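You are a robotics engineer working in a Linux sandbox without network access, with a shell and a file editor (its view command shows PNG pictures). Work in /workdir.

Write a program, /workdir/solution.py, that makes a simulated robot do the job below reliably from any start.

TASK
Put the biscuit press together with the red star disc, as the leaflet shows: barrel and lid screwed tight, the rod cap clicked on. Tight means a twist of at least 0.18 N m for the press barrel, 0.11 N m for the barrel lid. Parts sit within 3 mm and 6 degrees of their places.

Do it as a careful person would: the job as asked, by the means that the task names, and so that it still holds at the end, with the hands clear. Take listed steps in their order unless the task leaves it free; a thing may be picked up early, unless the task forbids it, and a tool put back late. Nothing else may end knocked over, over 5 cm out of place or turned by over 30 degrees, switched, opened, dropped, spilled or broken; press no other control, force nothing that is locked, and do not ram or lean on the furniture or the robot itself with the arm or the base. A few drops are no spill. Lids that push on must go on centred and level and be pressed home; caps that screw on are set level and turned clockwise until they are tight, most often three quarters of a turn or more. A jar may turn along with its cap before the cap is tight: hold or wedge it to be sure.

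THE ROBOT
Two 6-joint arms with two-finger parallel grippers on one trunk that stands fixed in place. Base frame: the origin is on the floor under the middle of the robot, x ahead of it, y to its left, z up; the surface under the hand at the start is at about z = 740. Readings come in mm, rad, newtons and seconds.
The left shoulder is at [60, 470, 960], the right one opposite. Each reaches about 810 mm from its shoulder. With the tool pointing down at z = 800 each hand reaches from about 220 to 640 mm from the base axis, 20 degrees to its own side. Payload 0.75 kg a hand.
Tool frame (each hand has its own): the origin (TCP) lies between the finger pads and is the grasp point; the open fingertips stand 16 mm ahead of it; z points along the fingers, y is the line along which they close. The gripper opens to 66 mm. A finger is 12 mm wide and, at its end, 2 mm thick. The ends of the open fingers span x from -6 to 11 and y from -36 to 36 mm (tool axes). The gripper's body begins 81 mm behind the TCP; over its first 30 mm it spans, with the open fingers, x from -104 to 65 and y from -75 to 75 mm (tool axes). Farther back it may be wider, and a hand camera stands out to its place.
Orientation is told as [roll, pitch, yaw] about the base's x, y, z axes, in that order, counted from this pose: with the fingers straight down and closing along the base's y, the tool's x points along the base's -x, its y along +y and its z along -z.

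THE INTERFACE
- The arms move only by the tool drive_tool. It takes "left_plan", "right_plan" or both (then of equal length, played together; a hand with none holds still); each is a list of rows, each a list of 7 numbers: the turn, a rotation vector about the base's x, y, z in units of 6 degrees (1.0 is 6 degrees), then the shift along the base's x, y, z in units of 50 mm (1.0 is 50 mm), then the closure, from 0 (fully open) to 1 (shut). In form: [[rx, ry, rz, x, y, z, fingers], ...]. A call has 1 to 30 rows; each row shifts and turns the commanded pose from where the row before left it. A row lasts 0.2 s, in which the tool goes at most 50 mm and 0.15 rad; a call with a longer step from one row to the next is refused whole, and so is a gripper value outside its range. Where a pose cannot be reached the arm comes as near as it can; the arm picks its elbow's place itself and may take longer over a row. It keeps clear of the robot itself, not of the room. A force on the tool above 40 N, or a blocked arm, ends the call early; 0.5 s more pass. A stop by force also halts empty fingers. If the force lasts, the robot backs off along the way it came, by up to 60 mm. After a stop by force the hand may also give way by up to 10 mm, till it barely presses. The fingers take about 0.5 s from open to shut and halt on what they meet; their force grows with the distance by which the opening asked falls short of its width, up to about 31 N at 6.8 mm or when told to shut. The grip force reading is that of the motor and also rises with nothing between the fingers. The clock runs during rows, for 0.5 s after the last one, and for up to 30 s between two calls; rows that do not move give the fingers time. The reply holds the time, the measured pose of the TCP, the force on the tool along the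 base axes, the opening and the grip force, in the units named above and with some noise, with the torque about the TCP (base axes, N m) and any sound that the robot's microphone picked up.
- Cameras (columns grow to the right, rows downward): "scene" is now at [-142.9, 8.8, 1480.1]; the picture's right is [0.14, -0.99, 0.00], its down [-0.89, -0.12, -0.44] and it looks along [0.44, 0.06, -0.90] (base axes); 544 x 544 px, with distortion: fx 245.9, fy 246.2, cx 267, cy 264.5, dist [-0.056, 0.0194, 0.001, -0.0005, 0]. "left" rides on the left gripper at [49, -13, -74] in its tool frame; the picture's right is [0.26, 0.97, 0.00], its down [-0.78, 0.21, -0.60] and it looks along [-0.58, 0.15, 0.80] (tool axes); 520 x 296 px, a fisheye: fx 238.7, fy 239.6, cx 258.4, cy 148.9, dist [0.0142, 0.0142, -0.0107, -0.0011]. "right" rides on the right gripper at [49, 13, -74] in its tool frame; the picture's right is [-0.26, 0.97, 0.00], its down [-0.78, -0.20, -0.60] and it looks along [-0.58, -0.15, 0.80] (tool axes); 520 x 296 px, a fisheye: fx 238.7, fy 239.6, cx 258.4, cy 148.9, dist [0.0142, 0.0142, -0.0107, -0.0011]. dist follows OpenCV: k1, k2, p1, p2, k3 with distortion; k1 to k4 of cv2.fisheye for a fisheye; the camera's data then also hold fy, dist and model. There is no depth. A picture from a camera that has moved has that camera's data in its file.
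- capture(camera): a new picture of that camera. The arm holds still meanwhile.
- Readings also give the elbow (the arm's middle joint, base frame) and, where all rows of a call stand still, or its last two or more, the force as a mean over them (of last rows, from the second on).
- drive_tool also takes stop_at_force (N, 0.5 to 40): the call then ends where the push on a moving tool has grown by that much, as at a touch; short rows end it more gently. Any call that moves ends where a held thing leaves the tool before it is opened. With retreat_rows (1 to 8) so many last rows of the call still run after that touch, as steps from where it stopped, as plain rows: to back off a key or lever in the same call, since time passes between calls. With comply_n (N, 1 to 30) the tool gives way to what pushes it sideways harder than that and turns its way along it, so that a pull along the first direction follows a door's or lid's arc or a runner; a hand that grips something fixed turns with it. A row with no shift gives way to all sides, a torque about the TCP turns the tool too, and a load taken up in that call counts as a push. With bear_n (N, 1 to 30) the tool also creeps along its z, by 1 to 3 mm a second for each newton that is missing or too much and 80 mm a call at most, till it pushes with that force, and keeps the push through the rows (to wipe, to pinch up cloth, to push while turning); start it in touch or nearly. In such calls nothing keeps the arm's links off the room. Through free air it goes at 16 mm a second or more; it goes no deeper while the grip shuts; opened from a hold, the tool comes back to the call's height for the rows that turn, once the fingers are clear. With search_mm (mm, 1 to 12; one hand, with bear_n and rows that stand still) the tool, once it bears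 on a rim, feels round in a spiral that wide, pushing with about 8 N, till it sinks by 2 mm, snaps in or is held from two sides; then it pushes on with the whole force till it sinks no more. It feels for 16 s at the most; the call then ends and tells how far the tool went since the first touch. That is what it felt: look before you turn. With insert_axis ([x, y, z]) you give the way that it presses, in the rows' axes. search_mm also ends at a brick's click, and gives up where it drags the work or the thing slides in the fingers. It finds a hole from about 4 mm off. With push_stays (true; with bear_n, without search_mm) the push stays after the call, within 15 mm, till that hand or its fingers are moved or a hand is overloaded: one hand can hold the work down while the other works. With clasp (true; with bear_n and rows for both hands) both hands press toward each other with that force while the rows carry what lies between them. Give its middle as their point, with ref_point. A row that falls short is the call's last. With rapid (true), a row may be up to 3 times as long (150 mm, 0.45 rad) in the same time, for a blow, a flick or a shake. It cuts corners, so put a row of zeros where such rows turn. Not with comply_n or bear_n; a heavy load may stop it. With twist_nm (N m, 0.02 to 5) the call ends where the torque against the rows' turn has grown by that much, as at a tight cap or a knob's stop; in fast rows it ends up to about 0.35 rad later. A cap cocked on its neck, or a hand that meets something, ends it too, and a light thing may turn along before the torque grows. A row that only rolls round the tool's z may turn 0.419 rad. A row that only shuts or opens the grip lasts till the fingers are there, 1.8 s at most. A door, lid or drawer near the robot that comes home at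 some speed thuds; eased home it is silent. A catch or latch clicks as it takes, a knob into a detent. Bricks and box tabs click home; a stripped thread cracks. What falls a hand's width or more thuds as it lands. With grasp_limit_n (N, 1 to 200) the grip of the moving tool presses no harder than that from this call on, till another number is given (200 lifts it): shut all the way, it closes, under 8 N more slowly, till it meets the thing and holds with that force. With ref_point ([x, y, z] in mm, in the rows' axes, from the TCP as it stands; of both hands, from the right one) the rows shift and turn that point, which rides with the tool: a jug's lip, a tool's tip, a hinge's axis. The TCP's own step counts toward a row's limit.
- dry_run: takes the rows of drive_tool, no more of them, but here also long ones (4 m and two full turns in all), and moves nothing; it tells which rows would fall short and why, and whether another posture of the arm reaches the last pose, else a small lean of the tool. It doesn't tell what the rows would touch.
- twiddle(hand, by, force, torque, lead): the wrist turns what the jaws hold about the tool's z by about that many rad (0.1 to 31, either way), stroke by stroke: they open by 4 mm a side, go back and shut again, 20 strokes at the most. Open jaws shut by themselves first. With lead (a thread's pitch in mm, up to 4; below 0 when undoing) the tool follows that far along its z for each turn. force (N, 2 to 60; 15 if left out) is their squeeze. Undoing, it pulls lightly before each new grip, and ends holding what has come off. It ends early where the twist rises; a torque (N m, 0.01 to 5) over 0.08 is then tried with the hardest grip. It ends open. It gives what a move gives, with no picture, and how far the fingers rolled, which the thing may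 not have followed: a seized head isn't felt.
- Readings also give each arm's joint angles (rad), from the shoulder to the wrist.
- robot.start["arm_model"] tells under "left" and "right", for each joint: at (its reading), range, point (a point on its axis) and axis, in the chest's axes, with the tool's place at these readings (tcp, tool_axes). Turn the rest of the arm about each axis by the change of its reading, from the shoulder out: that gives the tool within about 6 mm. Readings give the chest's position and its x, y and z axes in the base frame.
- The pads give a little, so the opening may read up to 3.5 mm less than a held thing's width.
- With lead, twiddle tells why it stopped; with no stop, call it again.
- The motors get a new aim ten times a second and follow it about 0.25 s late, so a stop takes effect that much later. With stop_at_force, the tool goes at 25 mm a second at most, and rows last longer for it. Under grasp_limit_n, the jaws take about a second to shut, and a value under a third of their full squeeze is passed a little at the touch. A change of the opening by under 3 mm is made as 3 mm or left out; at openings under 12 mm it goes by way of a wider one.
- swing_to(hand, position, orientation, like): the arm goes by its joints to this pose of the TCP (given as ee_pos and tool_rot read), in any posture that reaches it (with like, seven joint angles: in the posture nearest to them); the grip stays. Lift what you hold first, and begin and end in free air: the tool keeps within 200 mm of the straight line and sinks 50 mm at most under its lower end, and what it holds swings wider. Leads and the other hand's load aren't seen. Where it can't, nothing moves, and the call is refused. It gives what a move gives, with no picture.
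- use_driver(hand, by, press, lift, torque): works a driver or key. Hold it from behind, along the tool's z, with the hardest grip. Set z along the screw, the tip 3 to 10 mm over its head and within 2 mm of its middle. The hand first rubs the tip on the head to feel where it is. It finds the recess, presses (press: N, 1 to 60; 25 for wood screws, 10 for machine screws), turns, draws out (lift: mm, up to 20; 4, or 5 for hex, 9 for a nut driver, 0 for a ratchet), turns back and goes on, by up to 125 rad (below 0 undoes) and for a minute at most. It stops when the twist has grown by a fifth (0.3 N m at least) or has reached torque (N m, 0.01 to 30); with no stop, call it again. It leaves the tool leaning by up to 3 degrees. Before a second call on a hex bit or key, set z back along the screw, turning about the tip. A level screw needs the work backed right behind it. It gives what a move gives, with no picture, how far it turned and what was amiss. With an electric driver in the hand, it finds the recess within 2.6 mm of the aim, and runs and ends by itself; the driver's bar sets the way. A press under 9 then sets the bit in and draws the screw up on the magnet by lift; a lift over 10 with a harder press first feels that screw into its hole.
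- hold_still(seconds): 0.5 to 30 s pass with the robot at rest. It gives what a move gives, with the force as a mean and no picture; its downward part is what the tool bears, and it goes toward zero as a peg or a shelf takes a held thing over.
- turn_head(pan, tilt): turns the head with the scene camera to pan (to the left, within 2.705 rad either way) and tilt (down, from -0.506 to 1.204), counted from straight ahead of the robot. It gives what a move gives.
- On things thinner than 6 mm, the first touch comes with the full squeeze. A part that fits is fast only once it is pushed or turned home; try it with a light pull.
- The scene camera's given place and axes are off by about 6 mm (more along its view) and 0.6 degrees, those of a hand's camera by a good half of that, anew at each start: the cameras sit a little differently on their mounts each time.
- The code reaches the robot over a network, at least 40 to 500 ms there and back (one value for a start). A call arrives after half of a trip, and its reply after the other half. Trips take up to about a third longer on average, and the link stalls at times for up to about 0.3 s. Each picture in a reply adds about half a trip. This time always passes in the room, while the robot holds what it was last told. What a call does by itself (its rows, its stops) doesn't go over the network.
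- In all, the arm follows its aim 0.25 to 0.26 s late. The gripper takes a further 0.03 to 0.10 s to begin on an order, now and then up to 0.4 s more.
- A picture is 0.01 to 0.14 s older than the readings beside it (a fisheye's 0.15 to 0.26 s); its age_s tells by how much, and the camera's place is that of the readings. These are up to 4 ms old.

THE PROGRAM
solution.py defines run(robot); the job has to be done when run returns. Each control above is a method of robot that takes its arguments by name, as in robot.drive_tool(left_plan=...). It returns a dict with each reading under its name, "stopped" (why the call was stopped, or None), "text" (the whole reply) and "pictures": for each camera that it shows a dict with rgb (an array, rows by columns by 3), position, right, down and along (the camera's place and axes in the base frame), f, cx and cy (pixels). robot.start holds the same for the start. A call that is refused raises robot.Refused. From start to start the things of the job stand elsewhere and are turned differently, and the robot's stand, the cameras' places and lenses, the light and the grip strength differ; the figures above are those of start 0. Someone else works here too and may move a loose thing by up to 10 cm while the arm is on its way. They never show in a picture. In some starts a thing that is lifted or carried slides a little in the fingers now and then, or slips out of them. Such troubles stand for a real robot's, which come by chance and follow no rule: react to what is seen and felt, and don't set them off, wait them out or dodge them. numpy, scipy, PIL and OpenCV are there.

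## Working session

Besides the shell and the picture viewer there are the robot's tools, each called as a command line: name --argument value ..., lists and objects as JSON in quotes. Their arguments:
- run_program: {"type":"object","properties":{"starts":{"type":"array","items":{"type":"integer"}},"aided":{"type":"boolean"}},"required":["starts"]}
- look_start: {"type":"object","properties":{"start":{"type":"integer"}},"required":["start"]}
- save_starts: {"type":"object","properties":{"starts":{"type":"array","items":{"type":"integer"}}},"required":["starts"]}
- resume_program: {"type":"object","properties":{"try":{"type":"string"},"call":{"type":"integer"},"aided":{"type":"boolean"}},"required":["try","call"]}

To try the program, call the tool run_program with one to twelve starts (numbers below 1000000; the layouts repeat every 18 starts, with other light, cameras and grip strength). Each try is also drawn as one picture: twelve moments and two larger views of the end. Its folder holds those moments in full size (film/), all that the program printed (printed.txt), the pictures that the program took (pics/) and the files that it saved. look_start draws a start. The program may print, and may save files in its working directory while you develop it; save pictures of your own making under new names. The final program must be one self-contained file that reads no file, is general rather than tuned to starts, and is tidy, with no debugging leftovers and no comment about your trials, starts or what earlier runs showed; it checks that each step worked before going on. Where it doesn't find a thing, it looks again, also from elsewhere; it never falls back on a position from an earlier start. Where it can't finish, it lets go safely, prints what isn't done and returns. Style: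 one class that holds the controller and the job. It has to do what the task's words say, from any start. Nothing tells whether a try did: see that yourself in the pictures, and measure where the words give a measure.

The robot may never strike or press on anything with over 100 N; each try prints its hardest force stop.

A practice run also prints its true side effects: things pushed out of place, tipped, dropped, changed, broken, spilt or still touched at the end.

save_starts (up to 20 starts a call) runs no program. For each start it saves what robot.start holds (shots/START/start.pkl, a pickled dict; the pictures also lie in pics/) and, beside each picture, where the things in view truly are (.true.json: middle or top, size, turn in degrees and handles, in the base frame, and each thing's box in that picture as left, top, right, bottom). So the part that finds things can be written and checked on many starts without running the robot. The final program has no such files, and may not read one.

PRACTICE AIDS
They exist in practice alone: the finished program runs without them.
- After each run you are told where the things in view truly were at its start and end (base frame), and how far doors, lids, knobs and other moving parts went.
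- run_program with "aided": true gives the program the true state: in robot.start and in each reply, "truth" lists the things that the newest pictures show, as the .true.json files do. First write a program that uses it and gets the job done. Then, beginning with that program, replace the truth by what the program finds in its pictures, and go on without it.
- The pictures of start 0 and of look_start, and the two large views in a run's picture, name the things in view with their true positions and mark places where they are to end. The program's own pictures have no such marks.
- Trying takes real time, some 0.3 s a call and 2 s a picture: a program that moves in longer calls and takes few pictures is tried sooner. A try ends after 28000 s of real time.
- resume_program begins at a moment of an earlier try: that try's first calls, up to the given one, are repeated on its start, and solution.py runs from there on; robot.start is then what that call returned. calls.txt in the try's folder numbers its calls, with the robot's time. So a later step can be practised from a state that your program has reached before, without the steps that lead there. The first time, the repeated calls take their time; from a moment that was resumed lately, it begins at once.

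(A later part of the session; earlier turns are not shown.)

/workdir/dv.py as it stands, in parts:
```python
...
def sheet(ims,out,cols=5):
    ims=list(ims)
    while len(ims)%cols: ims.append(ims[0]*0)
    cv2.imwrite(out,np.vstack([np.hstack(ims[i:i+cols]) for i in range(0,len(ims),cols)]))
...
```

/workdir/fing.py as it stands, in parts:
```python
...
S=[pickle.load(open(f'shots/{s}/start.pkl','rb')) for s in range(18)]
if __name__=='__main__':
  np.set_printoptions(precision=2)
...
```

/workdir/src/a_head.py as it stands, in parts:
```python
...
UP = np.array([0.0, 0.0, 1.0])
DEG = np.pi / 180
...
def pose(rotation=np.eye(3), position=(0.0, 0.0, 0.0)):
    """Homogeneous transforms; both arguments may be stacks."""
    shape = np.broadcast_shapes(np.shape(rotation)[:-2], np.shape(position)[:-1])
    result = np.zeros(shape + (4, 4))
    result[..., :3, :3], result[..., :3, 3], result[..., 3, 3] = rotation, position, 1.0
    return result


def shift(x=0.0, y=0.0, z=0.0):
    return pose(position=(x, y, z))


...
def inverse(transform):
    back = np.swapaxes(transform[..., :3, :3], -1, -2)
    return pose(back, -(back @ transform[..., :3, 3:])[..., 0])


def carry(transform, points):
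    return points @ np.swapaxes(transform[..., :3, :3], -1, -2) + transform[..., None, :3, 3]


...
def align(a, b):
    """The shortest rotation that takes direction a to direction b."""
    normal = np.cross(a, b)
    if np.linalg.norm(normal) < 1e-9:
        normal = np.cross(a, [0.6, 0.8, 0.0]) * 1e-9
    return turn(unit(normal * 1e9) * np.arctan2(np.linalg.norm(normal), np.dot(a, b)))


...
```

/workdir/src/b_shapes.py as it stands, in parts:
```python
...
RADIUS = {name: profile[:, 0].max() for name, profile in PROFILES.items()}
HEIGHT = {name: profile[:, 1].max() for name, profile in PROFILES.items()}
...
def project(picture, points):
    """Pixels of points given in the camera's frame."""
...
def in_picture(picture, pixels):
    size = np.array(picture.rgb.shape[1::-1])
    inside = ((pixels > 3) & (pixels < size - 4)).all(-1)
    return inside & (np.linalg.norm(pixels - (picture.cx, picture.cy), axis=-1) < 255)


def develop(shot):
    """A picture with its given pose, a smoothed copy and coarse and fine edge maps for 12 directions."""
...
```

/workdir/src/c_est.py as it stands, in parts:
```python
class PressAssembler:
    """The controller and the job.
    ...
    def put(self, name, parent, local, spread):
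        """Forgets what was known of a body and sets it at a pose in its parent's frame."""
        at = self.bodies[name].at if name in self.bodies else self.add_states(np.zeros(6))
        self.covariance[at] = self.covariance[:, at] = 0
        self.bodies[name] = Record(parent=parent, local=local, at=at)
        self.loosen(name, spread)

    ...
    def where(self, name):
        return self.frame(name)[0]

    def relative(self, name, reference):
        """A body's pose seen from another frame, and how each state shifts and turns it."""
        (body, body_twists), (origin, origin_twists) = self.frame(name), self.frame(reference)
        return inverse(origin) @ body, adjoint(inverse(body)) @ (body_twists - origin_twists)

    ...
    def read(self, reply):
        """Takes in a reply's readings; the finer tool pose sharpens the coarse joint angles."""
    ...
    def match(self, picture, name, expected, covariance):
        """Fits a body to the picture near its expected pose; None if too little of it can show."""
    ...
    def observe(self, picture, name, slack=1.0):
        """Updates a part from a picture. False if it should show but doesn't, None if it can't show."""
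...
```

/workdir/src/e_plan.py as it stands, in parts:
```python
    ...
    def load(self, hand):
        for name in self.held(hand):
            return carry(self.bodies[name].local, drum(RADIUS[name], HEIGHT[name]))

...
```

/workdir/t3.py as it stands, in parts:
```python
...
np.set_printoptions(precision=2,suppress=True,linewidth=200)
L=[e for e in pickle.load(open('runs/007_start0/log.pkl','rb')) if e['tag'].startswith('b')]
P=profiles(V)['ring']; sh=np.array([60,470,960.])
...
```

```bash
cd /workdir; cat src/d_motion.py src/e_plan.py
```

```text
    # ---- Motion

    def send(self, hand, rows, **options):
        for first in range(0, len(rows), 30):
            self.read(self.robot.drive_tool(**{hand + "_plan": rows[first:first + 30]}, **options))
            if self.reply["stopped"]:
                break
        return self.reply["stopped"]

    def drive(self, hand, path, touching=False, **options):
        """Leads the joints along a path of readings, aiming ahead by what their friction takes up.

        In free air the aim returns to the middle of the dead band at the end, so the arm can't creep.
        """
        arm = self.arms[hand]
        path = np.vstack([arm.q, path])
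        bands = dead_band(arm.shoulder, path)
        leads = [np.clip(arm.aim - arm.q - arm.bias, -bands[0], bands[0])]
        for step, band in zip(np.diff(path, axis=0), bands[1:]):
            leads.append(np.where(np.abs(step) > 2e-4, np.sign(step) * band, leads[-1]))
        aims = [arm.aim, path[0] + arm.bias + leads[1], *(path[1:] + arm.bias + leads[1:])]
        aims += [aims[-1]] * 2 + [aims[-1] if touching else path[-1] + arm.bias]
        poses = forward(arm.shoulder, np.array(aims))
        rows = []
        for a, b in zip(poses, poses[1:]):
            spin, step = turn_vector(b[:3, :3] @ a[:3, :3].T), b[:3, 3] - a[:3, 3]
            count = int(max(np.linalg.norm(spin) / 0.145, np.linalg.norm(step) / 48)) + 1
            rows += [[*(spin / (6 * DEG * count)).tolist(), *(step / (50 * count)).tolist(), arm.closure]] * count
        stopped = self.send(hand, rows, **options)
        arm.aim = aims[-1]
        if stopped:
            arm.aim = arm.q + arm.bias
        elif not touching:
            lag = aims[-2] - arm.q
            moved = (np.abs(arm.q - path[0]) > 2e-3) & ((arm.q - path[0]) * leads[-1] > 0)
            bias = lag - np.where(moved, leads[-1], np.clip(lag - arm.bias, -bands[-1], bands[-1]))
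            arm.bias = np.clip(bias, -0.035, 0.035)
            arm.aim = arm.aim + arm.bias - bias
        return stopped

    def postures(self, hand, tools):
        """The joint readings (..., 2, 6) that bring the tool to true poses, and how well they suit."""
        arm = self.arms[hand]
        true = solve_arm(arm.shoulder, tools)
        q = true - arm.error[:6]
        wrist = tools[..., :3, 3] - HAND_LENGTH * tools[..., :3, 2] - arm.shoulder
        span = np.linalg.norm(wrist, axis=-1)[..., None]
        room = np.minimum(q - JOINT_LOW, JOINT_HIGH - q).min(-1)
        bend = np.abs(true[..., 4])
        cost = (np.maximum(span - 550, 0) / 25)**2 + (np.maximum(0.5 - bend, 0) / 0.15)**2
        cost += (np.maximum(0.35 - room, 0) / 0.2)**2 + 0.25 * np.maximum(np.abs(q[..., 3]) - 1, 0)**2
        cramped = np.linalg.norm(wrist[..., :2], axis=-1)[..., None] < 170
        return q, np.where((span > 597) | (room < 0.06) | (bend < 0.12) | cramped, np.inf, cost)

    def nearest_posture(self, hand, tool, near):
        both = self.postures(hand, tool)[0]
        both += 2 * np.pi * np.round((near - both) / (2 * np.pi))
        return both[np.abs(both - near).sum(1).argmin()]

    def line(self, hand, target, speed=10.0, **options):
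        """Moves the tool straight to a true pose, by `speed` mm a row."""
        arm, start = self.arms[hand], self.where(hand)
        gap = difference(start, target)
        count = int(max(np.linalg.norm(gap[:3]), 100 * np.linalg.norm(gap[3:])) / speed) + 1
        path = [arm.q]
        for share in np.arange(1, count + 1) / count:
            path.append(self.nearest_posture(hand, start @ nudge(share * gap), path[-1] + arm.error[6:])
                        - arm.error[6:])
        return self.drive(hand, np.clip(path[1:], JOINT_LOW, JOINT_HIGH), **options)

    def trim(self, hand, target, point, tolerance):
        """Takes out what is left between tool and target at a point of the tool, by few joints."""
        arm = self.arms[hand]
        weights = np.array([1, 1, 0.4, 25, 25, 8])
        for _ in range(8):
            tool, twists = self.frame(hand)
            here, there = carry(tool, point[None])[0], carry(target, point[None])[0]
            gap = weights * np.r_[there - here, turn_vector(target[:3, :3] @ tool[:3, :3].T)]
            if np.linalg.norm(gap[:2]) < tolerance and np.linalg.norm(gap[2:]) < tolerance + 0.5:
                return
            rates = weights[:, None] * (adjoint(shift(*-here)) @ twists[:, arm.at][:, :6])
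            for joints in ([3, 4], [0, 3, 4, 5], [0, 1, 3, 4, 5], [0, 2, 3, 4, 5], list(range(6))):
                step = np.zeros(6)
                step[joints] = np.linalg.lstsq(rates[:, joints], gap, rcond=None)[0]
                left = gap - rates @ step
                if np.linalg.norm(left[:2]) < tolerance / 2 and np.linalg.norm(left[2:]) < tolerance + 0.3:
                    break
            step *= np.abs(step) > 7e-4
            self.drive(hand, np.clip(arm.q + step * min(1, 0.1 / (np.abs(step).max() + 1e-9)),
                                     JOINT_LOW, JOINT_HIGH))

    def swing(self, hand, q):
        """Goes by the joints; the robot's own swing takes the wrist through its straight posture."""
        arm = self.arms[hand]
        path = np.linspace(arm.q, q, int(np.abs(q - arm.q).max() / 0.06) + 2)[1:]
        straight = np.flatnonzero(np.abs(path[:, 4]) < 0.15)
        if len(straight):
            if straight[0]:
                self.drive(hand, path[:straight[0]])
            last = min(straight[-1] + 1, len(path) - 1)
            for i in [*range(straight[0] + 6, last, 6), last]:
                self.swing_by_robot(hand, path[i])
            path = path[last:]
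        return self.drive(hand, path)

    def swing_by_robot(self, hand, q):
        arm = self.arms[hand]
        q = q + arm.bias
        tool = forward(arm.shoulder, q)
        orientation = Rotation.from_matrix(tool[:3, :3] @ TOOL_DOWN).as_euler("xyz")
        self.read(self.robot.swing_to(hand=hand, position=tool[:3, 3].tolist(), orientation=orientation.tolist(),
                                      like=np.insert(q * arm.signs, 2, 0).tolist()))
        arm.aim = q

    def set_fingers(self, hand, width):
        self.arms[hand].closure = float(np.clip(1 - width / OPEN, 0, 1))
        self.send(hand, [[0.0] * 6 + [self.arms[hand].closure]] * 3)

    # ---- Planning

    def held(self, hand):
        return [name for name, body in self.bodies.items() if body.parent == hand and name in PROFILES]

    def obstacles(self, hand, ignore=(), other_arm=True):
        """Points on everything that a hand has to keep clear of."""
        points = [carry(self.where(name), SKINS[name]) for name, body in self.bodies.items()
                  if name in SKINS and name not in ignore and body.parent != hand]
        points += self.fixtures
        if other_arm:
            arm = self.arms[OTHER[hand]]
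            for corners in hand_pieces(arm.width):
                edges = np.linspace(corners[:, None], corners[None], 5).reshape(-1, 3)
                points.append(carry(self.where(OTHER[hand]), np.unique(edges.round(), axis=0)))
            elbow, wrist, _, _ = links(arm.shoulder, arm.q)
            points += [np.linspace(elbow, wrist, 10) + 45 * way for way in np.vstack([np.eye(3), -np.eye(3)])]
        return np.vstack(points)

    def clearance(self, tools, width, points, load=None, floor=BOARD_Z):
        """The least gap at each tool pose; the hand's body has to keep 10 mm more than the fingers."""
        pieces = hand_pieces(width) + ([] if load is None else [load])
        gaps = np.full(len(tools), 60.0)
        for i, corners in enumerate(pieces):
            extra = 10 if 2 <= i < 2 + len(HAND_BOXES) else 0
            placed = carry(tools, corners)
            gaps = np.minimum(gaps, placed[..., 2].min(1) - (BOARD_Z if extra else floor) - extra)
            planes = np.unique(ConvexHull(corners).equations.round(3), axis=0).astype(np.float32)
            for k in np.flatnonzero(gaps > -5):
                near = points[((points > placed[k].min(0) - 40) & (points < placed[k].max(0) + 40)).all(1)]
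                if len(near):
                    local = (near - tools[k, :3, 3]) @ tools[k, :3, :3]
                    gaps[k] = min(gaps[k], (local @ planes[:, :3].T + planes[:, 3]).max(1).min() - extra)
        return gaps

    def load(self, hand):
        for name in self.held(hand):
            return carry(self.bodies[name].local, drum(RADIUS[name], HEIGHT[name]))

    def home(self, hand):
        side = np.sign(self.arms[hand].shoulder[1])
        return np.array([-side * 0.5, -0.55, 2.1, 0.0, 1.45, 0.0])

    def travel(self, hand, goal):
        """Goes to a posture on a way that is clear of everything known."""
        arm = self.arms[hand]
        points, load = self.obstacles(hand), self.load(hand)

        def gaps(path):
            return self.clearance(forward(arm.shoulder, path + arm.error[:6]), arm.width, points, load)

        def raised(q, rise):
            tool = forward(arm.shoulder, q + arm.error[:6])
            inward = unit((arm.shoulder - tool[:3, 3]) * (1, 1, 0))
            lifted = self.nearest_posture(hand, shift(*(rise * (UP + 0.35 * inward))) @ tool, q)
            return np.clip(lifted, JOINT_LOW, JOINT_HIGH)

        routes = [[]] + [route for rise in (40, 90, 150) for route in (
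            [raised(arm.q, rise)], [raised(goal, rise)], [raised(arm.q, rise), raised(goal, rise)])]
        for _ in range(40):
            middle = raised(arm.q + (goal - arm.q) * self.random.random(6), 80)
            middle[:3] += (self.home(hand) - middle)[:3] * self.random.random(3)
            routes.append([raised(arm.q, 60 * self.random.random()), middle,
                           raised(goal, 60 * self.random.random())])
        ends = gaps(np.array([arm.q, goal]))
        best = (-np.inf, None)
        for route in routes:
            stops = [arm.q, *route, goal]
            path = np.vstack([np.linspace(a, b, int(np.abs((b - a) * (3, 3, 3, 1.5, 1.5, 1)).max() / 0.12) + 2)
                              for a, b in zip(stops, stops[1:])])
            tips = forward(arm.shoulder, path)[:, :3, 3]
            needed = np.minimum(np.min([ends[i] - 1 + 0.15 * np.linalg.norm(tips - tips[-i], axis=1)
                                        for i in (0, 1)], axis=0), 20)
            best = max(best, ((gaps(path) - needed).min(), stops[1:]), key=lambda option: option[0])
            if best[0] > 0:
                break
        if best[0] < -12:
            raise Setback(f"no clear way for the {hand} hand")
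        for q in best[1]:
            if self.swing(hand, q):
                raise Setback(f"the {hand} arm was stopped on its way")

    def park(self, hand):
        if np.abs(self.arms[hand].q - self.home(hand))[:3].max() > 0.1:
            self.travel(hand, np.r_[self.home(hand)[:5], np.clip(self.arms[hand].q[5], -0.5, 0.5)])

    def rate_poses(self, hand, stages, width, points, floor=BOARD_Z):
        """Costs of short moves, each given as its tool poses (stage, move, 4, 4), and their first postures."""
        q, cost = self.postures(hand, stages)
        cost = cost.max(0) + np.where(np.abs(np.diff(q, axis=0)).max((0, 3), initial=0) > 1.2, np.inf, 0)
        cost += 0.1 * np.abs(q[0] - self.arms[hand].q)[..., 3:].sum(-1)
        q, cost = q[0, np.arange(len(cost)), cost.argmin(1)], cost.min(1)
        for tools in stages[::-1]:
            live = np.flatnonzero(np.isfinite(cost))
            gaps = self.clearance(tools[live], width, points, floor=floor)
            cost[live] += np.where(gaps < 0, np.inf, 4 * np.exp(-np.abs(gaps) / 4)) / len(stages)
        return q, cost

    def plan_view(self, hand, target, avoid=None):
        """A posture from which a hand's camera looks slantwise at a point, past the other hand."""
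        heading, lean, distance = (grid.ravel() for grid in np.meshgrid(
            np.arange(0, 360, 12) * DEG, np.array([20, 35, 50, 62]) * DEG, [135, 165, 200, 250]))
        camera = self.bodies[hand + " camera"].local[:3, 3]
        sight = unit([-0.45, -camera[1] / 110, 0.89])
        rotation = turn(heading[:, None] * UP) @ TOOL_DOWN @ turn(lean[:, None] * (0, -1, 0))
        tools = pose(rotation, target) @ pose(position=-camera - distance[:, None] * sight)
        q, cost = self.rate_poses(hand, tools[None], OPEN + 24, self.obstacles(hand))
        cost += (distance / 110)**2 + ((lean - 45 * DEG) / (25 * DEG))**2
        if avoid is not None:
            cost += 6 * ((rotation @ sight)[:, :2] @ unit(avoid[:2]))**2
        worker = OTHER[hand]
        for corners in hand_pieces(self.arms[worker].width)[2:]:
            cost += 20 * behind_piece(carry(self.where(worker), corners), carry(tools, camera[None])[:, 0], target, 8)
        if not np.isfinite(cost.min()):
            raise Setback(f"the {hand} hand has no view of the work")
        return q[cost.argmin()]
```

```bash
cd /workdir; cat src/f_job.py src/x_dev.py dv.py mk.sh e2.py mont.py
```

```text
    # ---- Handling

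    def look(self, hand, names, slack=1.0):
        picture = self.take_picture(hand)
        return {name: self.observe(picture, name, slack) for name in names}

    def stack(self):
        return ["ring"] + [name for name, body in self.bodies.items() if body.parent == "ring"]

    def plan_grasp(self, name, places, hands=HANDS, leans=None):
        """Picks hand, grasp and opening so that the part can be taken and brought to the poses `places`."""
        part, hold = self.where(name), HOLDS[name]
        leans = np.array(hold.leans if leans is None else leans) * DEG
        spin, lean = (grid.ravel() for grid in np.meshgrid(SPINS, leans))
        grasps = grasp_pose(spin, lean, hold.height, hold.depth)
        floor = min(BOARD_Z, carry(part, SKINS[name])[:, 2].min())
        options = []
        for hand in hands:
            cost = 0.5 * (np.abs(lean - leans[0]) / (20 * DEG))**2
            if len(places):
                stages = np.array([place @ grasps for place in places])
                points = self.obstacles(hand, [name] + self.stack(), other_arm=False)
                there = self.rate_poses(hand, stages, 2 * hold.radius + 10, points, TABLE_Z)[1]
                cost = cost + np.repeat(there.reshape(len(leans), -1).min(1), len(SPINS))
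            stages = np.array([part @ grasps @ shift(z=-back) for back in (55, 25, 0)])
            points = self.obstacles(hand, [name], other_arm=False)
            for width, penalty in ((min(OPEN, 2 * hold.radius + 20), 0), (2 * hold.radius + 9, 1.5)):
                q, here = self.rate_poses(hand, stages, width, points, floor)
                best = (cost + here).argmin()
                options.append(Record(cost=(cost + here)[best] + penalty, hand=hand, q=q[best], width=width,
                                      tool=part @ grasps[best], lean=lean[best]))
        return min(options, key=lambda option: option.cost)

    def grasp_target(self, name, plan):
        """The planned grasp, brought onto the part's latest pose."""
        part, hold = self.where(name), HOLDS[name]
        closing = part[:3, :3].T @ plan.tool[:3, 1]
        spin = np.arctan2(-closing[0], closing[1])
        return part @ grasp_pose(np.array(spin), plan.lean, hold.height, hold.depth)

    def approach(self, name, places, **choice):
        """Brings the open fingers round a part, guided by the hand's camera."""
        for _ in range(4):
            plan = self.plan_grasp(name, places, **choice)
            if not np.isfinite(plan.cost):
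                raise Setback(f"the {name} can't be taken as it lies")
            hand, before = plan.hand, self.where(name)
            self.make_room(hand, plan.tool[:3, 3])
            if self.arms[hand].width < OPEN - 2:
                self.set_fingers(hand, OPEN)
            self.travel(hand, plan.q)
            if not self.look(hand, [name])[name]:
                self.find(name)
                continue
            change = difference(before, self.where(name))
            if np.linalg.norm(change[:3]) > 14 or np.linalg.norm(change[3:5]) > 9 * DEG:
                continue
            point = np.array([PAD_X, 0, HOLDS[name].depth])
            self.line(hand, self.grasp_target(name, plan) @ shift(z=-HOLDS[name].standoff))
            if not self.look(hand, [name])[name]:
                self.line(hand, self.where(hand) @ shift(z=-30))
                self.find(name)
                continue
            if plan.width < OPEN - 3:
                self.set_fingers(hand, plan.width)
            target = self.grasp_target(name, plan)
            self.trim(hand, target @ shift(z=-HOLDS[name].standoff), point, 1.5)
            self.line(hand, target @ shift(z=-1.5), speed=5)
            self.look(hand, [name])
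            self.trim(hand, self.grasp_target(name, plan), point, 0.6)
            return hand
        raise Setback(f"the {name} wasn't where it had been seen")

    def make_room(self, hand, point):
        other = OTHER[hand]
        if np.linalg.norm((self.where(other)[:3, 3] - point)[:2]) < 330:
            self.park(other)

    def holds(self, hand, name):
        return abs(self.reply[hand + "_width"] - 2 * HOLDS[name].radius + 1) < HOLDS[name].play

    def take(self, name, places, **choice):
        """Grips a part and lifts it clear."""
        hand = self.approach(name, places, **choice)
        self.attach(name, hand)
        self.set_fingers(hand, 0)
        if not self.holds(hand, name):
            self.let_go(hand, None)
            raise Setback(f"the fingers missed the {name}")
        body, height = self.bodies[name], HOLDS[name].height
        middle = adjoint(shift(z=height))
        self.covariance[body.at, body.at] += middle @ np.diag([1, 1, 0.7, 2 * DEG, 2 * DEG, 0])**2 @ middle.T
        centre = carry(body.local, height * UP[None])[0] * (1, 0, 1)
        axis = body.local[:3, 2]
        pinched = pose(align(axis, unit(axis * (1, 0, 1))) @ body.local[:3, :3], centre) @ shift(z=-height)
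        closing = pinched[1, :3]
        rows = np.array([np.r_[closing, 0, 0, 0] / 0.5, np.r_[0, 0, 0, np.cross(UP, closing)] / (1 * DEG)])
        rows = rows @ np.linalg.inv(middle)
        self.correct(name, hand, pinched, rows.T @ rows)
        self.line(hand, shift(z=HOLDS[name].lift) @ self.where(hand), speed=6)
        self.check_hold(hand, name)
        self.look(hand, [name])
        return hand

    def check_hold(self, hand, name):
        if not self.holds(hand, name):
            self.let_go(hand, None)
            raise Setback(f"the {name} slipped out of the fingers")

    def let_go(self, hand, parent, back=45.0, opening=10.0):
        """Opens a little and draws the fingers back."""
        for name in self.held(hand):
            self.attach(name, parent)
            self.loosen(name, [1.5] * 3 + [2 * DEG] * 2 + [0])
        self.set_fingers(hand, self.arms[hand].width + opening)
        self.line(hand, self.where(hand) @ shift(z=-back), speed=6)

    def carry_to(self, hand, name, places):
        """Brings a held part to the first of the poses `places`, turned about its axis as suits the arm."""
        spins = pose(turn(SPINS[:, None] * UP))
        stages = np.array([place @ spins @ inverse(self.bodies[name].local) for place in places])
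        points = self.obstacles(hand, self.stack(), other_arm=False)
        q, cost = self.rate_poses(hand, stages, self.arms[hand].width + 10, points, TABLE_Z)
        cost += 0.3 * q[:, 5]**2
        if not np.isfinite(cost.min()):
            raise Setback(f"the {name} can't be brought to its place as it is held")
        self.make_room(hand, places[0][:3, 3])
        self.travel(hand, q[cost.argmin()])
        self.check_hold(hand, name)

    def tool_for(self, hand, name, place):
        """The tool pose that brings a held part onto the axis and height of `place` with the least turn."""
        part = self.where(name)
        goal = pose(align(part[:3, 2], place[:3, 2]) @ part[:3, :3], place[:3, 3])
        return goal @ inverse(self.bodies[name].local)

    def stand_down(self, hand, name, spot):
        """Sets a held part upright on the table."""
        place = shift(*spot, TABLE_Z)
        self.carry_to(hand, name, [shift(z=30) @ place, place])
        self.line(hand, self.tool_for(hand, name, shift(z=8) @ place))
        self.trim(hand, self.tool_for(hand, name, shift(z=8) @ place), self.bodies[name].local[:3, 3], 1.0)
        self.line(hand, self.tool_for(hand, name, shift(z=-3) @ place), speed=2.5, touching=True)
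        self.let_go(hand, None)
        self.rest_on_table(name)

    def rest_on_table(self, name):
        part = self.where(name)
        upright = pose(align(part[:3, 2], UP) @ part[:3, :3], (*part[:2, 3], TABLE_Z))
        self.correct(name, None, upright, np.diag([0, 0, 1 / 0.3, 1 / (0.1 * DEG), 1 / (0.1 * DEG), 0])**2)

    def seat(self, height):
        return self.where("ring") @ shift(z=height)

    def line_up(self, hand, name, guide, mouth, tolerance):
        """Holds a part just over the mouth of its guide, checked by both hands' cameras."""
        watcher = OTHER[hand]
        names = list(dict.fromkeys(["ring", *self.stack()[::-1], name]))

        def place(rise):
            axis = self.where(guide)
            along = (self.seat(mouth)[:3, 3] - axis[:3, 3]) @ axis[:3, 2]
            return axis @ shift(z=along + rise)

        self.travel(watcher, self.plan_view(watcher, place(0)[:3, 3]))
        for rise in (12, 3, 3, 3, 3, 3):
            self.look(watcher, names)
            self.look(hand, names)
            self.check_hold(hand, name)
            miss = inverse(place(rise)) @ self.where(name)
            if rise < 5 and np.linalg.norm(miss[:2, 3]) < tolerance and abs(miss[2, 3]) < 2 and miss[2, 2] > np.cos(1.2 * DEG):
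                break
            target = self.tool_for(hand, name, place(rise))
            if abs(miss[2, 3]) > 3:
                self.line(hand, shift(z=1) @ target, speed=4)
            self.trim(hand, target, self.bodies[name].local[:3, 3], tolerance * 0.6 if rise < 5 else 1.0)


import pickle, time, copy, traceback
np.set_printoptions(precision=1, suppress=True, linewidth=220)
TN = {'biscuit press foot ring': 'ring', 'red star disc': 'disc', 'piston': 'piston', 'press barrel': 'barrel', 'barrel lid': 'lid', 'wooden palm grip': 'grip', 'rod cap': 'cap', 'plunger rod': 'rod', 'leaflet': 'leaflet', 'yellow round disc': 'yellow', 'blue flower disc': 'blue'}


LOG = open('log.txt', 'w', buffering=1)


def note(*a):
    print(*a, file=LOG)


class Spy:
    def __init__(s, robot):
        s.robot, s.n, s.start, s.Refused, s.truth, s.calls = robot, 0, robot.start, robot.Refused, {}, []
        s.note(robot.start)

    def note(s, r):
        for t in r.get('truth') or []:
            if t['name'] in TN: s.truth[TN[t['name']]] = t

    def __getattr__(s, k):
        def f(**kw):
            s.n += 1
            r = getattr(s.robot, k)(**kw); s.note(r)
            s.calls.append((s.n, k, kw, {a: b for a, b in r.items() if a != 'pictures'}))
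            if r.get('stopped'): note(f'  #{s.n} {k} STOPPED', r['stopped'], '|', r['text'][:200].replace('\n', ' '))
            for line in r.get('text', '').split('\n'):
                if any(w in line.lower() for w in ('sound', 'heard', 'click', 'thud', 'crack')): note(f'  #{s.n} SOUND', line[:200])
            return r
        return f


class Dev(PressAssembler):
    def __init__(s, robot):
        s.views, s.states, s.t0 = [], [], time.time()
        super().__init__(Spy(robot))

    def say(s, *a):
        note(f'#{s.robot.n} t{s.reply["time"]:.0f}', *a)

    def snapshot(s):
        return copy.deepcopy({k: v for k, v in s.__dict__.items() if k not in ('robot', 'views', 'states', 'last_fit', 'reply', 'pic', 'fits')})

    def take_picture(s, hand, shot=None):
        s.flush()
        p = super().take_picture(hand, shot); s.pic, s.fits = p, []
        s.states.append(dict(n=s.robot.n, hand=hand, state=s.snapshot(), shot={k: v for k, v in vars(p).items() if k not in ('smooth', 'maps', 'given', 'hand', 'camera')}, truth=dict(s.robot.truth), fits=s.fits))
        return p

    def observe(s, picture, name, slack=1.0):
        before = s.relative(name, picture.camera)[0]
        r = super().observe(picture, name, slack); f = s.last_fit
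        if f is not None:
            d = difference(before @ shift(z=HEIGHT[name] / 2), f.pose @ shift(z=HEIGHT[name] / 2))
            s.fits.append((name, r, f, d))
        return r

    def flush(s):
        if getattr(s, 'pic', None) is None or not s.fits: return
        s.say(s.pic.hand[0], ' | '.join(f"{n}{'' if r else '?' if r is None else '!'} {f.score:.2f}/{f.count} d{np.linalg.norm(d[:3]):.1f},{np.linalg.norm(d[3:5]) / DEG:.1f} s{getattr(f, 'surprise', 0):.0f}" for n, r, f, d in s.fits))
        s.pic = None

    def look(s, *a, **k):
        r = super().look(*a, **k); s.flush(); return r

    def compare(s, *names):
        for n in names:
            T = s.where(n); t = s.robot.truth.get(n)
            rel = inverse(s.where('ring')) @ T
            s.say('   ', n, 'est', carry(T, UP[None] * HEIGHT[n] / 2)[0], 'tilt %.1f' % (angle(T[:3, 2], UP) / DEG), 'rel', rel[:3, 3], 'true', t and (t['centre'], t['tilt'], t['yaw']))

    def done(s):
        s.flush()
        pickle.dump(dict(states=s.states, calls=s.robot.calls, end=s.snapshot()), open('log.pkl', 'wb'))
        note('real', round(time.time() - s.t0), 'pics', len(s.states), 'errors', {h: (a.error[:6] / DEG).round(1).tolist() for h, a in s.arms.items()})
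import os; os.environ['OMP_NUM_THREADS']='1'; os.environ['OPENBLAS_NUM_THREADS']='1'
import glob,pickle,time,json,sys
exec(''.join(open(f).read() for f in sorted(glob.glob('/workdir/src/[a-l]_*.py'))))
np.set_printoptions(precision=2,suppress=True,linewidth=200)
def sheet(ims,out,cols=5):
    ims=list(ims)
    while len(ims)%cols: ims.append(ims[0]*0)
    cv2.imwrite(out,np.vstack([np.hstack(ims[i:i+cols]) for i in range(0,len(ims),cols)]))
def big(p,k=2,g=1.): return cv2.resize((255*(p.rgb[:,:,::-1]/255.)**g).astype(np.uint8),None,fx=k,fy=k,interpolation=cv2.INTER_CUBIC)
def dots(im,px,k=2,c=(255,0,255)):
    for u in px: cv2.circle(im,tuple(((u*k+(k-1)/2)*16).round().astype(int).tolist()),12,c,-1,cv2.LINE_AA,4)
#!/bin/bash
# mk.sh experiment.py  -> solution.py with the dev tail
cd /workdir; cat src/[a-l]_*.py src/x_dev.py $1 > solution.py; python3 -m py_compile solution.py


def run(robot):
    a = Dev(robot)
    for h in HANDS:
        a.calibrate_mount(a.take_picture(h, robot.start['pictures'][h]))
    for h in HANDS:
        a.swing_by_robot(h, a.home(h))
        a.say(h, 'home err', 1e3 * (a.arms[h].q - a.home(h)), a.where(h)[:3, 3])
    scene = a.robot.capture(camera='scene')
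    for h, side, views in (('left', 1, ((300, -6), (330, 12), (370, 28))), ('right', -1, ((300, -8), (320, 6), (350, 22)))):
        for x, lean in views:
            T = pose(turn([0, -lean * DEG, 0]) @ TOOL_DOWN, (x, 220 * side, 990))
            q = a.nearest_posture(h, T, a.arms[h].q)
            a.travel(h, q)
            a.say(h, 1e3 * (a.arms[h].q - q), 1e3 * a.arms[h].bias)
            a.take_picture(h)
        a.park(h)
    a.done()
    pickle.dump(scene, open('scene.pkl', 'wb'))
import sys,cv2,numpy as np,glob
# mont.py out cols scale rot files...
out,cols,sc,rot=sys.argv[1],int(sys.argv[2]),float(sys.argv[3]),int(sys.argv[4])
ims=[]
for f in sys.argv[5:]:
    im=cv2.imread(f)
    if rot and im.shape[0]==296: im=im[::-1,::-1].copy()
    im=cv2.resize(im,None,fx=sc,fy=sc,interpolation=cv2.INTER_CUBIC)
    cv2.putText(im,f.split('/')[-1][:-4],(5,15),0,.5,(0,255,255),1)
    ims.append(im)
H=max(i.shape[0] for i in ims);W=max(i.shape[1] for i in ims)
ims=[np.pad(i,((0,H-i.shape[0]),(0,W-i.shape[1]),(0,0))) for i in ims]
while len(ims)%cols: ims.append(ims[0]*0)
cv2.imwrite(out,np.vstack([np.hstack(ims[i:i+cols]) for i in range(0,len(ims),cols)]))
```

```bash
cd /workdir; ls runs/008_start18 runs/008_start18/pics; cat shots/0/pics/000_scene.true.json | head -c 3000; python3 mont.py v/m.png 3 1.0 1 runs/008_start18/pics/*left.png runs/008_start18/pics/*right.png
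```

```text
runs/008_start18:
calls.txt
film
film.png
log.pkl
pics
printed.txt
scene.pkl
solution.py

runs/008_start18/pics:
000_left.json
000_left.png
000_right.json
000_right.png
000_scene.json
000_scene.png
003_scene.json
003_scene.png
005_left.json
005_left.png
008_left.json
008_left.png
010_left.json
010_left.png
014_right.json
014_right.png
017_right.json
017_right.png
019_right.json
019_right.png
{"time_s": 0.0, "things": [{"name": "biscuit press foot ring", "centre": [360.0, 102.0, 760.0], "size": [84.0, 84.0, 40.0], "yaw": -166.0, "tilt": 0, "foot_top_z": [740.0, 780.0], "box": [247, 217, 270, 240]}, {"name": "red star disc", "centre": [290.0, 290.0, 760.0], "size": [46.0, 46.0, 8.0], "yaw": -90.0, "tilt": 0, "foot_top_z": [756.0, 764.0], "box": [195, 232, 209, 244]}, {"name": "piston", "centre": [470.0, 222.0, 765.0], "size": [40.0, 40.0, 38.0], "yaw": -105.0, "tilt": 22, "foot_top_z": [738.0, 791.0], "box": [226, 193, 237, 205]}, {"name": "plunger rod", "centre": [405.0, -205.0, 827.0], "size": [10.0, 10.0, 159.0], "yaw": -90.0, "tilt": 0, "foot_top_z": [748.0, 907.0], "box": [346, 197, 361, 225]}, {"name": "wooden palm grip", "centre": [277.0, -72.0, 760.0], "size": [46.0, 46.0, 24.0], "yaw": -72.0, "tilt": 0, "foot_top_z": [748.0, 772.0], "box": [300, 246, 314, 260]}, {"name": "press barrel", "centre": [424.0, 386.0, 773.0], "size": [51.0, 51.0, 100.0], "yaw": -26.0, "tilt": 87, "foot_top_z": [745.0, 801.0], "box": [170, 189, 199, 216]}, {"name": "barrel lid", "centre": [427.0, -48.0, 758.0], "size": [55.0, 55.0, 20.0], "yaw": -13.0, "tilt": 0, "foot_top_z": [748.0, 768.0], "box": [294, 209, 311, 225]}, {"name": "rod cap", "centre": [361.0, -84.0, 756.0], "size": [20.0, 20.0, 16.0], "yaw": -23.0, "tilt": 0, "foot_top_z": [748.0, 764.0], "box": [308, 230, 315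, 237]}, {"name": "parts board", "centre": [350.0, 290.0, 748.0], "size": [210.0, 220.0, 16.0], "yaw": -90.0, "tilt": 0, "foot_top_z": [740.0, 756.0], "box": [170, 200, 241, 257]}, {"name": "yellow round disc", "centre": [290.0, 225.0, 760.0], "size": [46.0, 46.0, 8.0], "yaw": -90.0, "tilt": 0, "foot_top_z": [756.0, 764.0], "box": [214, 234, 227, 246]}, {"name": "blue flower disc", "centre": [290.0, 355.0, 760.0], "size": [46.0, 46.0, 8.0], "yaw": -90.0, "tilt": 0, "foot_top_z": [756.0, 764.0], "box": [177, 229, 190, 241]}, {"name": "parts board", "centre": [350.0, -150.0, 759.0], "size": [210.0, 220.0, 38.0], "yaw": -90.0, "tilt": 0, "foot_top_z": [740.0, 778.0], "box": [297, 212, 361, 272]}, {"name": "leaflet", "centre": [610.0, 70.0, 873.0], "size": [420.0, 193.0, 265.0], "yaw": -90.0, "tilt": 0, "foot_top_z": [740.0, 1005.0], "box": [216, 103, 336, 204]}]}
```

View /workdir/start0/pics/000_scene.png

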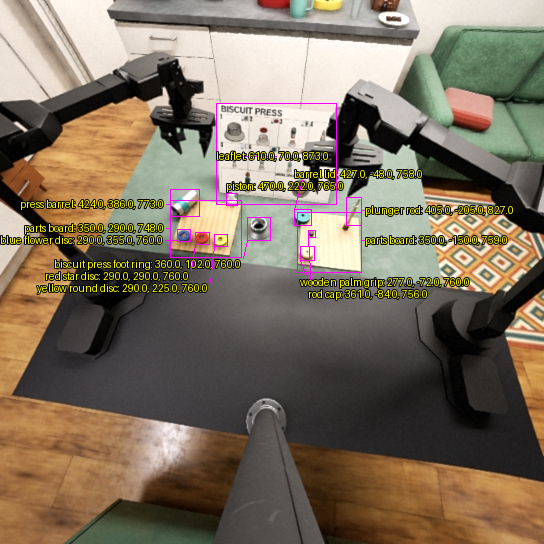

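View /workdir/v/m.png

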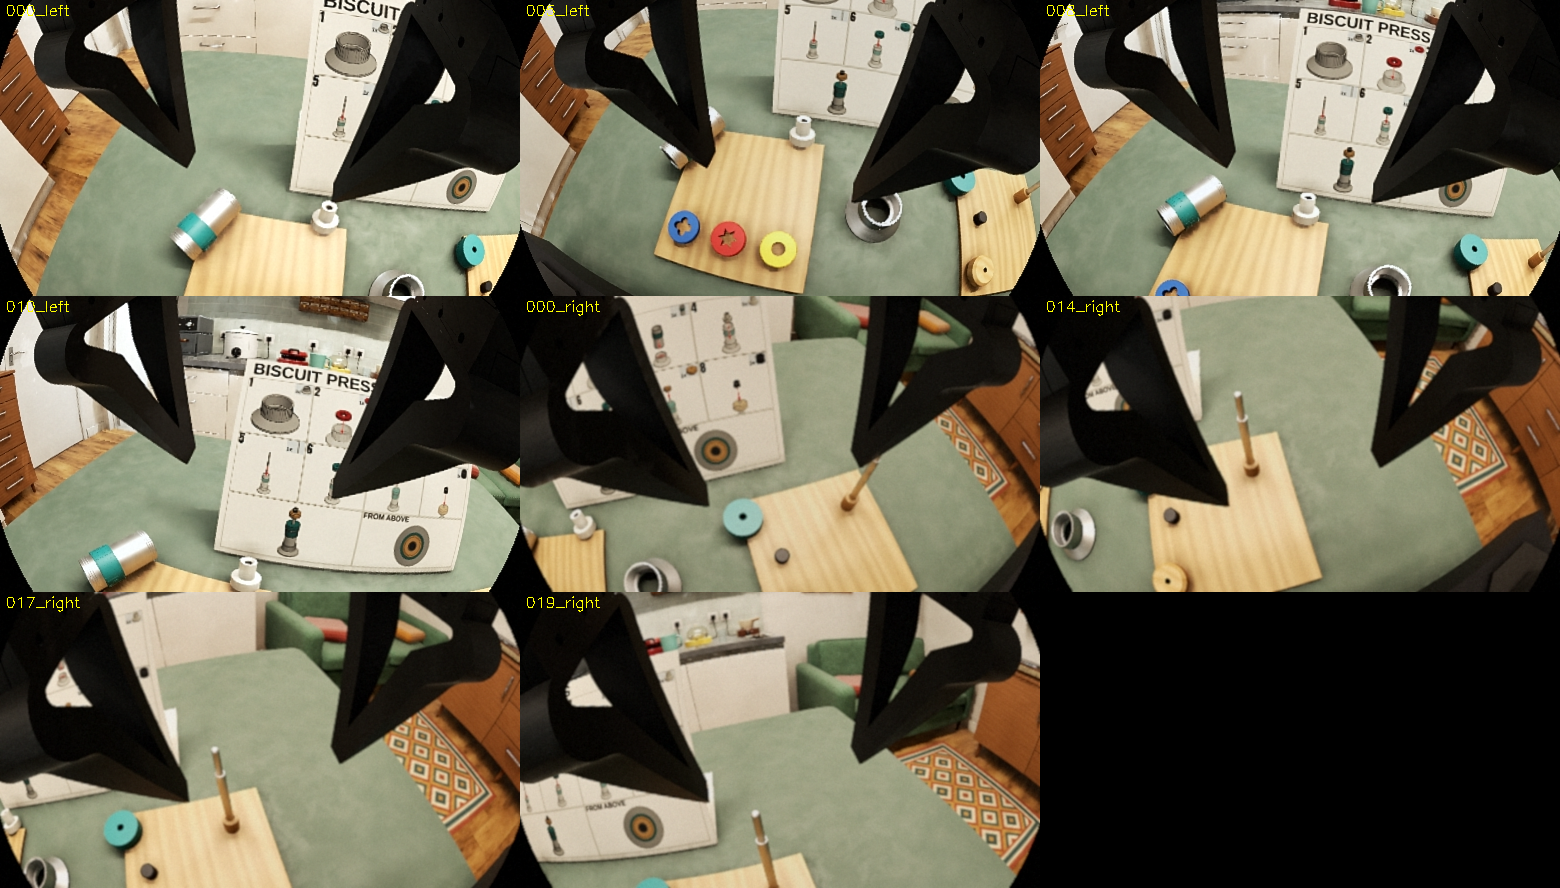

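```bash
cd /workdir; cat > lab.py <<'EOF'
exec(open('dv.py').read())
def revive(state):
    a=PressAssembler.__new__(PressAssembler); import copy; a.__dict__.update(copy.deepcopy(state)); return a
def pic_of(st):
    p=develop(st['shot']); p.hand=st['hand']; p.camera=p.hand+' camera'; return p
if __name__=='__main__':
  out=[]
  for d in sorted(glob.glob('runs/00[89]_start*')):
    L=pickle.load(open(d+'/log.pkl','rb')); truth=L['states'][-1]['truth']
    for i,st in enumerate(L['states']):
        if i in (0,1,4,7): continue
        p=pic_of(st); a=revive(st['state'])
        for n in ['disc','lid','ring','piston','barrel','rod','grip','cap']:
            t=truth.get(n)
            if not t: continue
            c=np.array(t['centre']); tilt=t['tilt']*DEG
            px=project(p,carry(inverse(a.where(p.camera)),c[None]))
            if not in_picture(p,px)[0]: continue
            best=None
            for az in (np.arange(0,360,30 if n=='barrel' else 60) if tilt>3*DEG else [0]):
                ax=np.array([np.sin(tilt)*np.cos(az*DEG),np.sin(tilt)*np.sin(az*DEG),np.cos(tilt)])
                T=pose(align(UP,ax),c)@shift(z=-HEIGHT[n]/2)
                a.put(n,None,T,[1.5]*3+[(10 if tilt>3*DEG else .5)*DEG]*2+[1e-3])
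                e,s=a.relative(n,p.camera)
                f=a.match(p,n,e,s@a.covariance@s.T+np.eye(6)*1e-6)
                if f and (best is None or f.merit>best[0].merit): best=(f,T)
            if best and best[0].score>.4 and best[0].count>40:
                a.put(n,None,best[1],[1.5]*3+[(10 if tilt>3*DEG else .5)*DEG]*2+[1e-3])
                a.observe(p,n)
                out.append((d,i,n,a.last_fit.pose,a.last_fit.score,a.last_fit.count))
            else:
                del a.bodies[n]
                out.append((d,i,n,None,best and best[0].score,best and best[0].count))
    print(d,flush=True)
  pickle.dump(out,open('lab.pkl','wb'))
EOF
time python3 lab.py | tail -1; python3 - <<'EOF'
import pickle,numpy as np
o=pickle.load(open('/workdir/lab.pkl','rb'))
for n in ['disc','lid','ring','piston','barrel','rod','grip','cap']:
    print(n,' '.join(f"{r[4] or 0:.2f}/{r[5] or 0}" for r in o if r[2]==n))
EOF
```

```text
runs/009_start35
disc 0.66/81 0.67/78 0.71/75 0.51/76 0.60/80 0.38/51 0.45/24 0.64/82 0.59/82 0.65/80 0.53/78 0.52/81 0.65/79 0.60/83 0.58/81 0.68/65 0.61/74 0.63/77 0.67/76 0.60/79 0.53/79 0.58/79 0.60/81 0.61/47 0.56/80 0.68/41 0.64/78 0.51/80 0.55/63
lid 0.59/25 0.70/94 0.00/0 0.66/105 0.00/0 0.22/39 0.00/0 0.00/0 0.00/0 0.00/0 0.76/89 0.75/91 0.00/0 0.76/81 0.73/104 0.76/101 0.00/0 0.09/87 0.00/0 0.00/0 0.00/0 0.64/52 0.77/95 0.74/64 0.00/0 0.80/76 0.00/0 0.66/36 0.00/0 0.68/89 0.61/27 0.70/38 0.00/0 0.67/96 0.00/0 0.74/93 0.00/0 0.69/31 0.75/109 0.75/110 0.00/0 0.38/27 0.73/91 0.74/89 0.47/31 0.56/70 0.66/33 0.74/93 0.00/0 0.78/90 0.00/0 0.76/49 0.00/0 0.74/73 0.78/106 0.78/109 0.00/0 0.77/78 0.68/105 0.65/84 0.00/0 0.47/81 0.70/48 0.63/26 0.00/0 0.72/89 0.00/0 0.59/45 0.00/0 0.68/81 0.75/103 0.80/71
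ring 0.68/206 0.60/163 0.56/173 0.00/0 0.15/299 0.55/87 0.53/229 0.00/0 0.51/145 0.00/0 0.62/79 0.64/163 0.64/138 0.53/236 0.62/232 0.69/37 0.08/295 0.66/82 0.63/242 0.00/0 0.51/276 0.00/0 0.64/217 0.11/186 0.70/164 0.66/262 0.52/163 0.54/179 0.63/158 0.67/229 0.46/213 0.53/154 0.57/262 0.61/168 0.67/263 0.62/276 0.24/121 0.13/147 0.00/0 0.42/28 0.06/150 0.49/186 0.57/161 0.61/215 0.66/326 0.62/241 0.52/116 0.53/226 0.56/38 0.68/283 0.63/152 0.61/244 0.55/258 0.53/198 0.67/136 0.66/121 0.64/264 0.70/75 0.66/227 0.67/180 0.64/227 0.56/175 0.63/131 0.64/238
piston 0.67/133 0.65/135 0.57/132 0.09/133 0.00/0 0.53/97 0.61/104 0.59/107 0.59/37 0.66/153 0.66/155 0.56/100 0.54/93 0.53/111 0.00/0 0.54/130 0.55/137 0.00/0 0.64/35 0.09/137 0.63/143 0.54/167 0.51/130 0.52/147 0.50/153 0.68/134 0.60/61 0.00/0 0.69/91 0.08/102 0.06/102 0.00/0 0.06/148 0.52/161 0.70/54 0.66/111 0.68/116 0.65/121 0.58/143 0.60/150 0.63/125 0.07/129 0.64/154 0.62/158 0.61/116 0.60/122
barrel 0.63/108 0.65/249 0.60/208 0.39/104 0.55/246 0.54/247 0.65/113 0.58/222 0.48/220 0.28/209 0.00/0 0.61/66 0.54/220 0.54/227 0.29/200 0.60/110 0.00/0 0.00/0 0.61/199 0.58/199 0.52/24 0.48/136 0.51/202 0.62/298 0.73/191 0.23/218 0.29/222 0.00/0 0.00/0 0.39/131 0.55/270 0.60/277 0.58/296 0.38/165 0.44/229 0.49/239 0.49/212 0.55/245 0.34/248 0.00/0 0.52/141 0.48/247 0.48/260 0.53/275 0.53/289 0.53/39
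rod 0.67/175 0.67/175 0.11/55 0.62/141 0.56/141 0.55/111 0.56/129 0.64/159 0.65/163 0.11/46 0.50/142 0.49/144 0.60/143 0.49/142 0.00/0 0.62/149 0.58/151 0.67/172 0.72/180 0.68/163 0.70/163 0.64/159 0.74/161 0.00/0 0.12/46 0.67/140 0.62/142 0.71/170 0.71/170 0.68/163 0.71/171 0.62/155 0.71/159 0.63/153 0.56/159 0.62/149 0.69/153 0.70/170 0.64/174 0.63/152 0.64/158
grip 0.53/118 0.39/96 0.50/106 0.43/142 0.55/124 0.53/127 0.58/88 0.60/81 0.53/124 0.53/133 0.00/0 0.53/133 0.57/134 0.31/28 0.70/144 0.69/125 0.59/136 0.61/136 0.58/129 0.61/131 0.61/145 0.61/150 0.00/0 0.38/89 0.56/113 0.51/114 0.61/149 0.56/94 0.57/139 0.55/143 0.56/138 0.58/142 0.54/109 0.47/113 0.48/56 0.53/142 0.59/148 0.59/93 0.54/108 0.63/138 0.38/94 0.67/98 0.64/123
cap 0.67/49 0.63/33 0.59/61 0.62/62 0.14/36 0.55/57 0.54/57 0.00/0 0.51/41 0.56/53 0.56/52 0.54/19 0.52/23 0.62/61 0.64/61 0.57/57 0.60/57 0.65/63 0.65/63 0.16/32 0.62/43 0.66/56 0.63/65 0.64/66 0.57/45 0.54/37 0.00/0 0.64/48 0.62/63 0.59/37 0.00/0 0.23/38 0.62/52 0.59/54 0.58/46 0.52/36 0.65/64 0.65/64 0.44/54 0.57/57 0.57/62 0.63/54 0.62/57 0.00/0 0.58/34 0.65/62 0.66/62 0.67/61 0.67/64
real	1m11.770s
user	1m7.301s
sys	0m0.669s
```

```bash
cd /workdir; cat > lab2.py <<'EOF'
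exec(open('lab.py').read().split("if __name__")[0])
o=pickle.load(open('lab.pkl','rb')); Ls={}
rows={}
def norm(p):
    s=p.smooth; r,g,b=np.moveaxis(s,-1,0)
    m=(g>r*1.03)&(g>b*1.02)&(g>60)&(g<r*1.5)&(g<b*1.6)
    return np.median(s[m],0)
tabs=[]
for d,i,n,T,sc,cnt in o:
    if T is None: continue
    if d not in Ls: Ls[d]=pickle.load(open(d+'/log.pkl','rb'))
    p=pic_of(Ls[d]['states'][i]); tab=norm(p); tabs.append(tab)
    c=project(p,carry(T,UP[None]*HEIGHT[n]/2))[0]; dist=np.linalg.norm(T[:3,3]); h=max(RADIUS[n]*1.5,HEIGHT[n]*.65)*p.f/dist
    M=np.array([[h/32,0,c[0]-h],[0,h/32,c[1]-h]])
    im=np.clip(p.rgb/tab*(120,140,120),0,255).astype(np.uint8)
    rows.setdefault(n,[]).append(cv2.warpAffine(im[:,:,::-1].copy(),M,(64,64),flags=cv2.INTER_CUBIC|cv2.WARP_INVERSE_MAP)[::-1,::-1])
print(np.percentile(tabs,[0,10,50,90,100],axis=0))
ims=[]
for n,r in rows.items():
    r=r[:48]
    while len(r)%24: r.append(r[0]*0)
    ims+=r
sheet(ims,'v/m.png',24)
EOF
python3 lab2.py
```

```text
[[ 82.32  86.17  62.43]
 [101.99 113.08  89.6 ]
 [120.64 129.06 104.37]
 [149.3  163.9  134.39]
 [189.74 201.83 181.17]]
```

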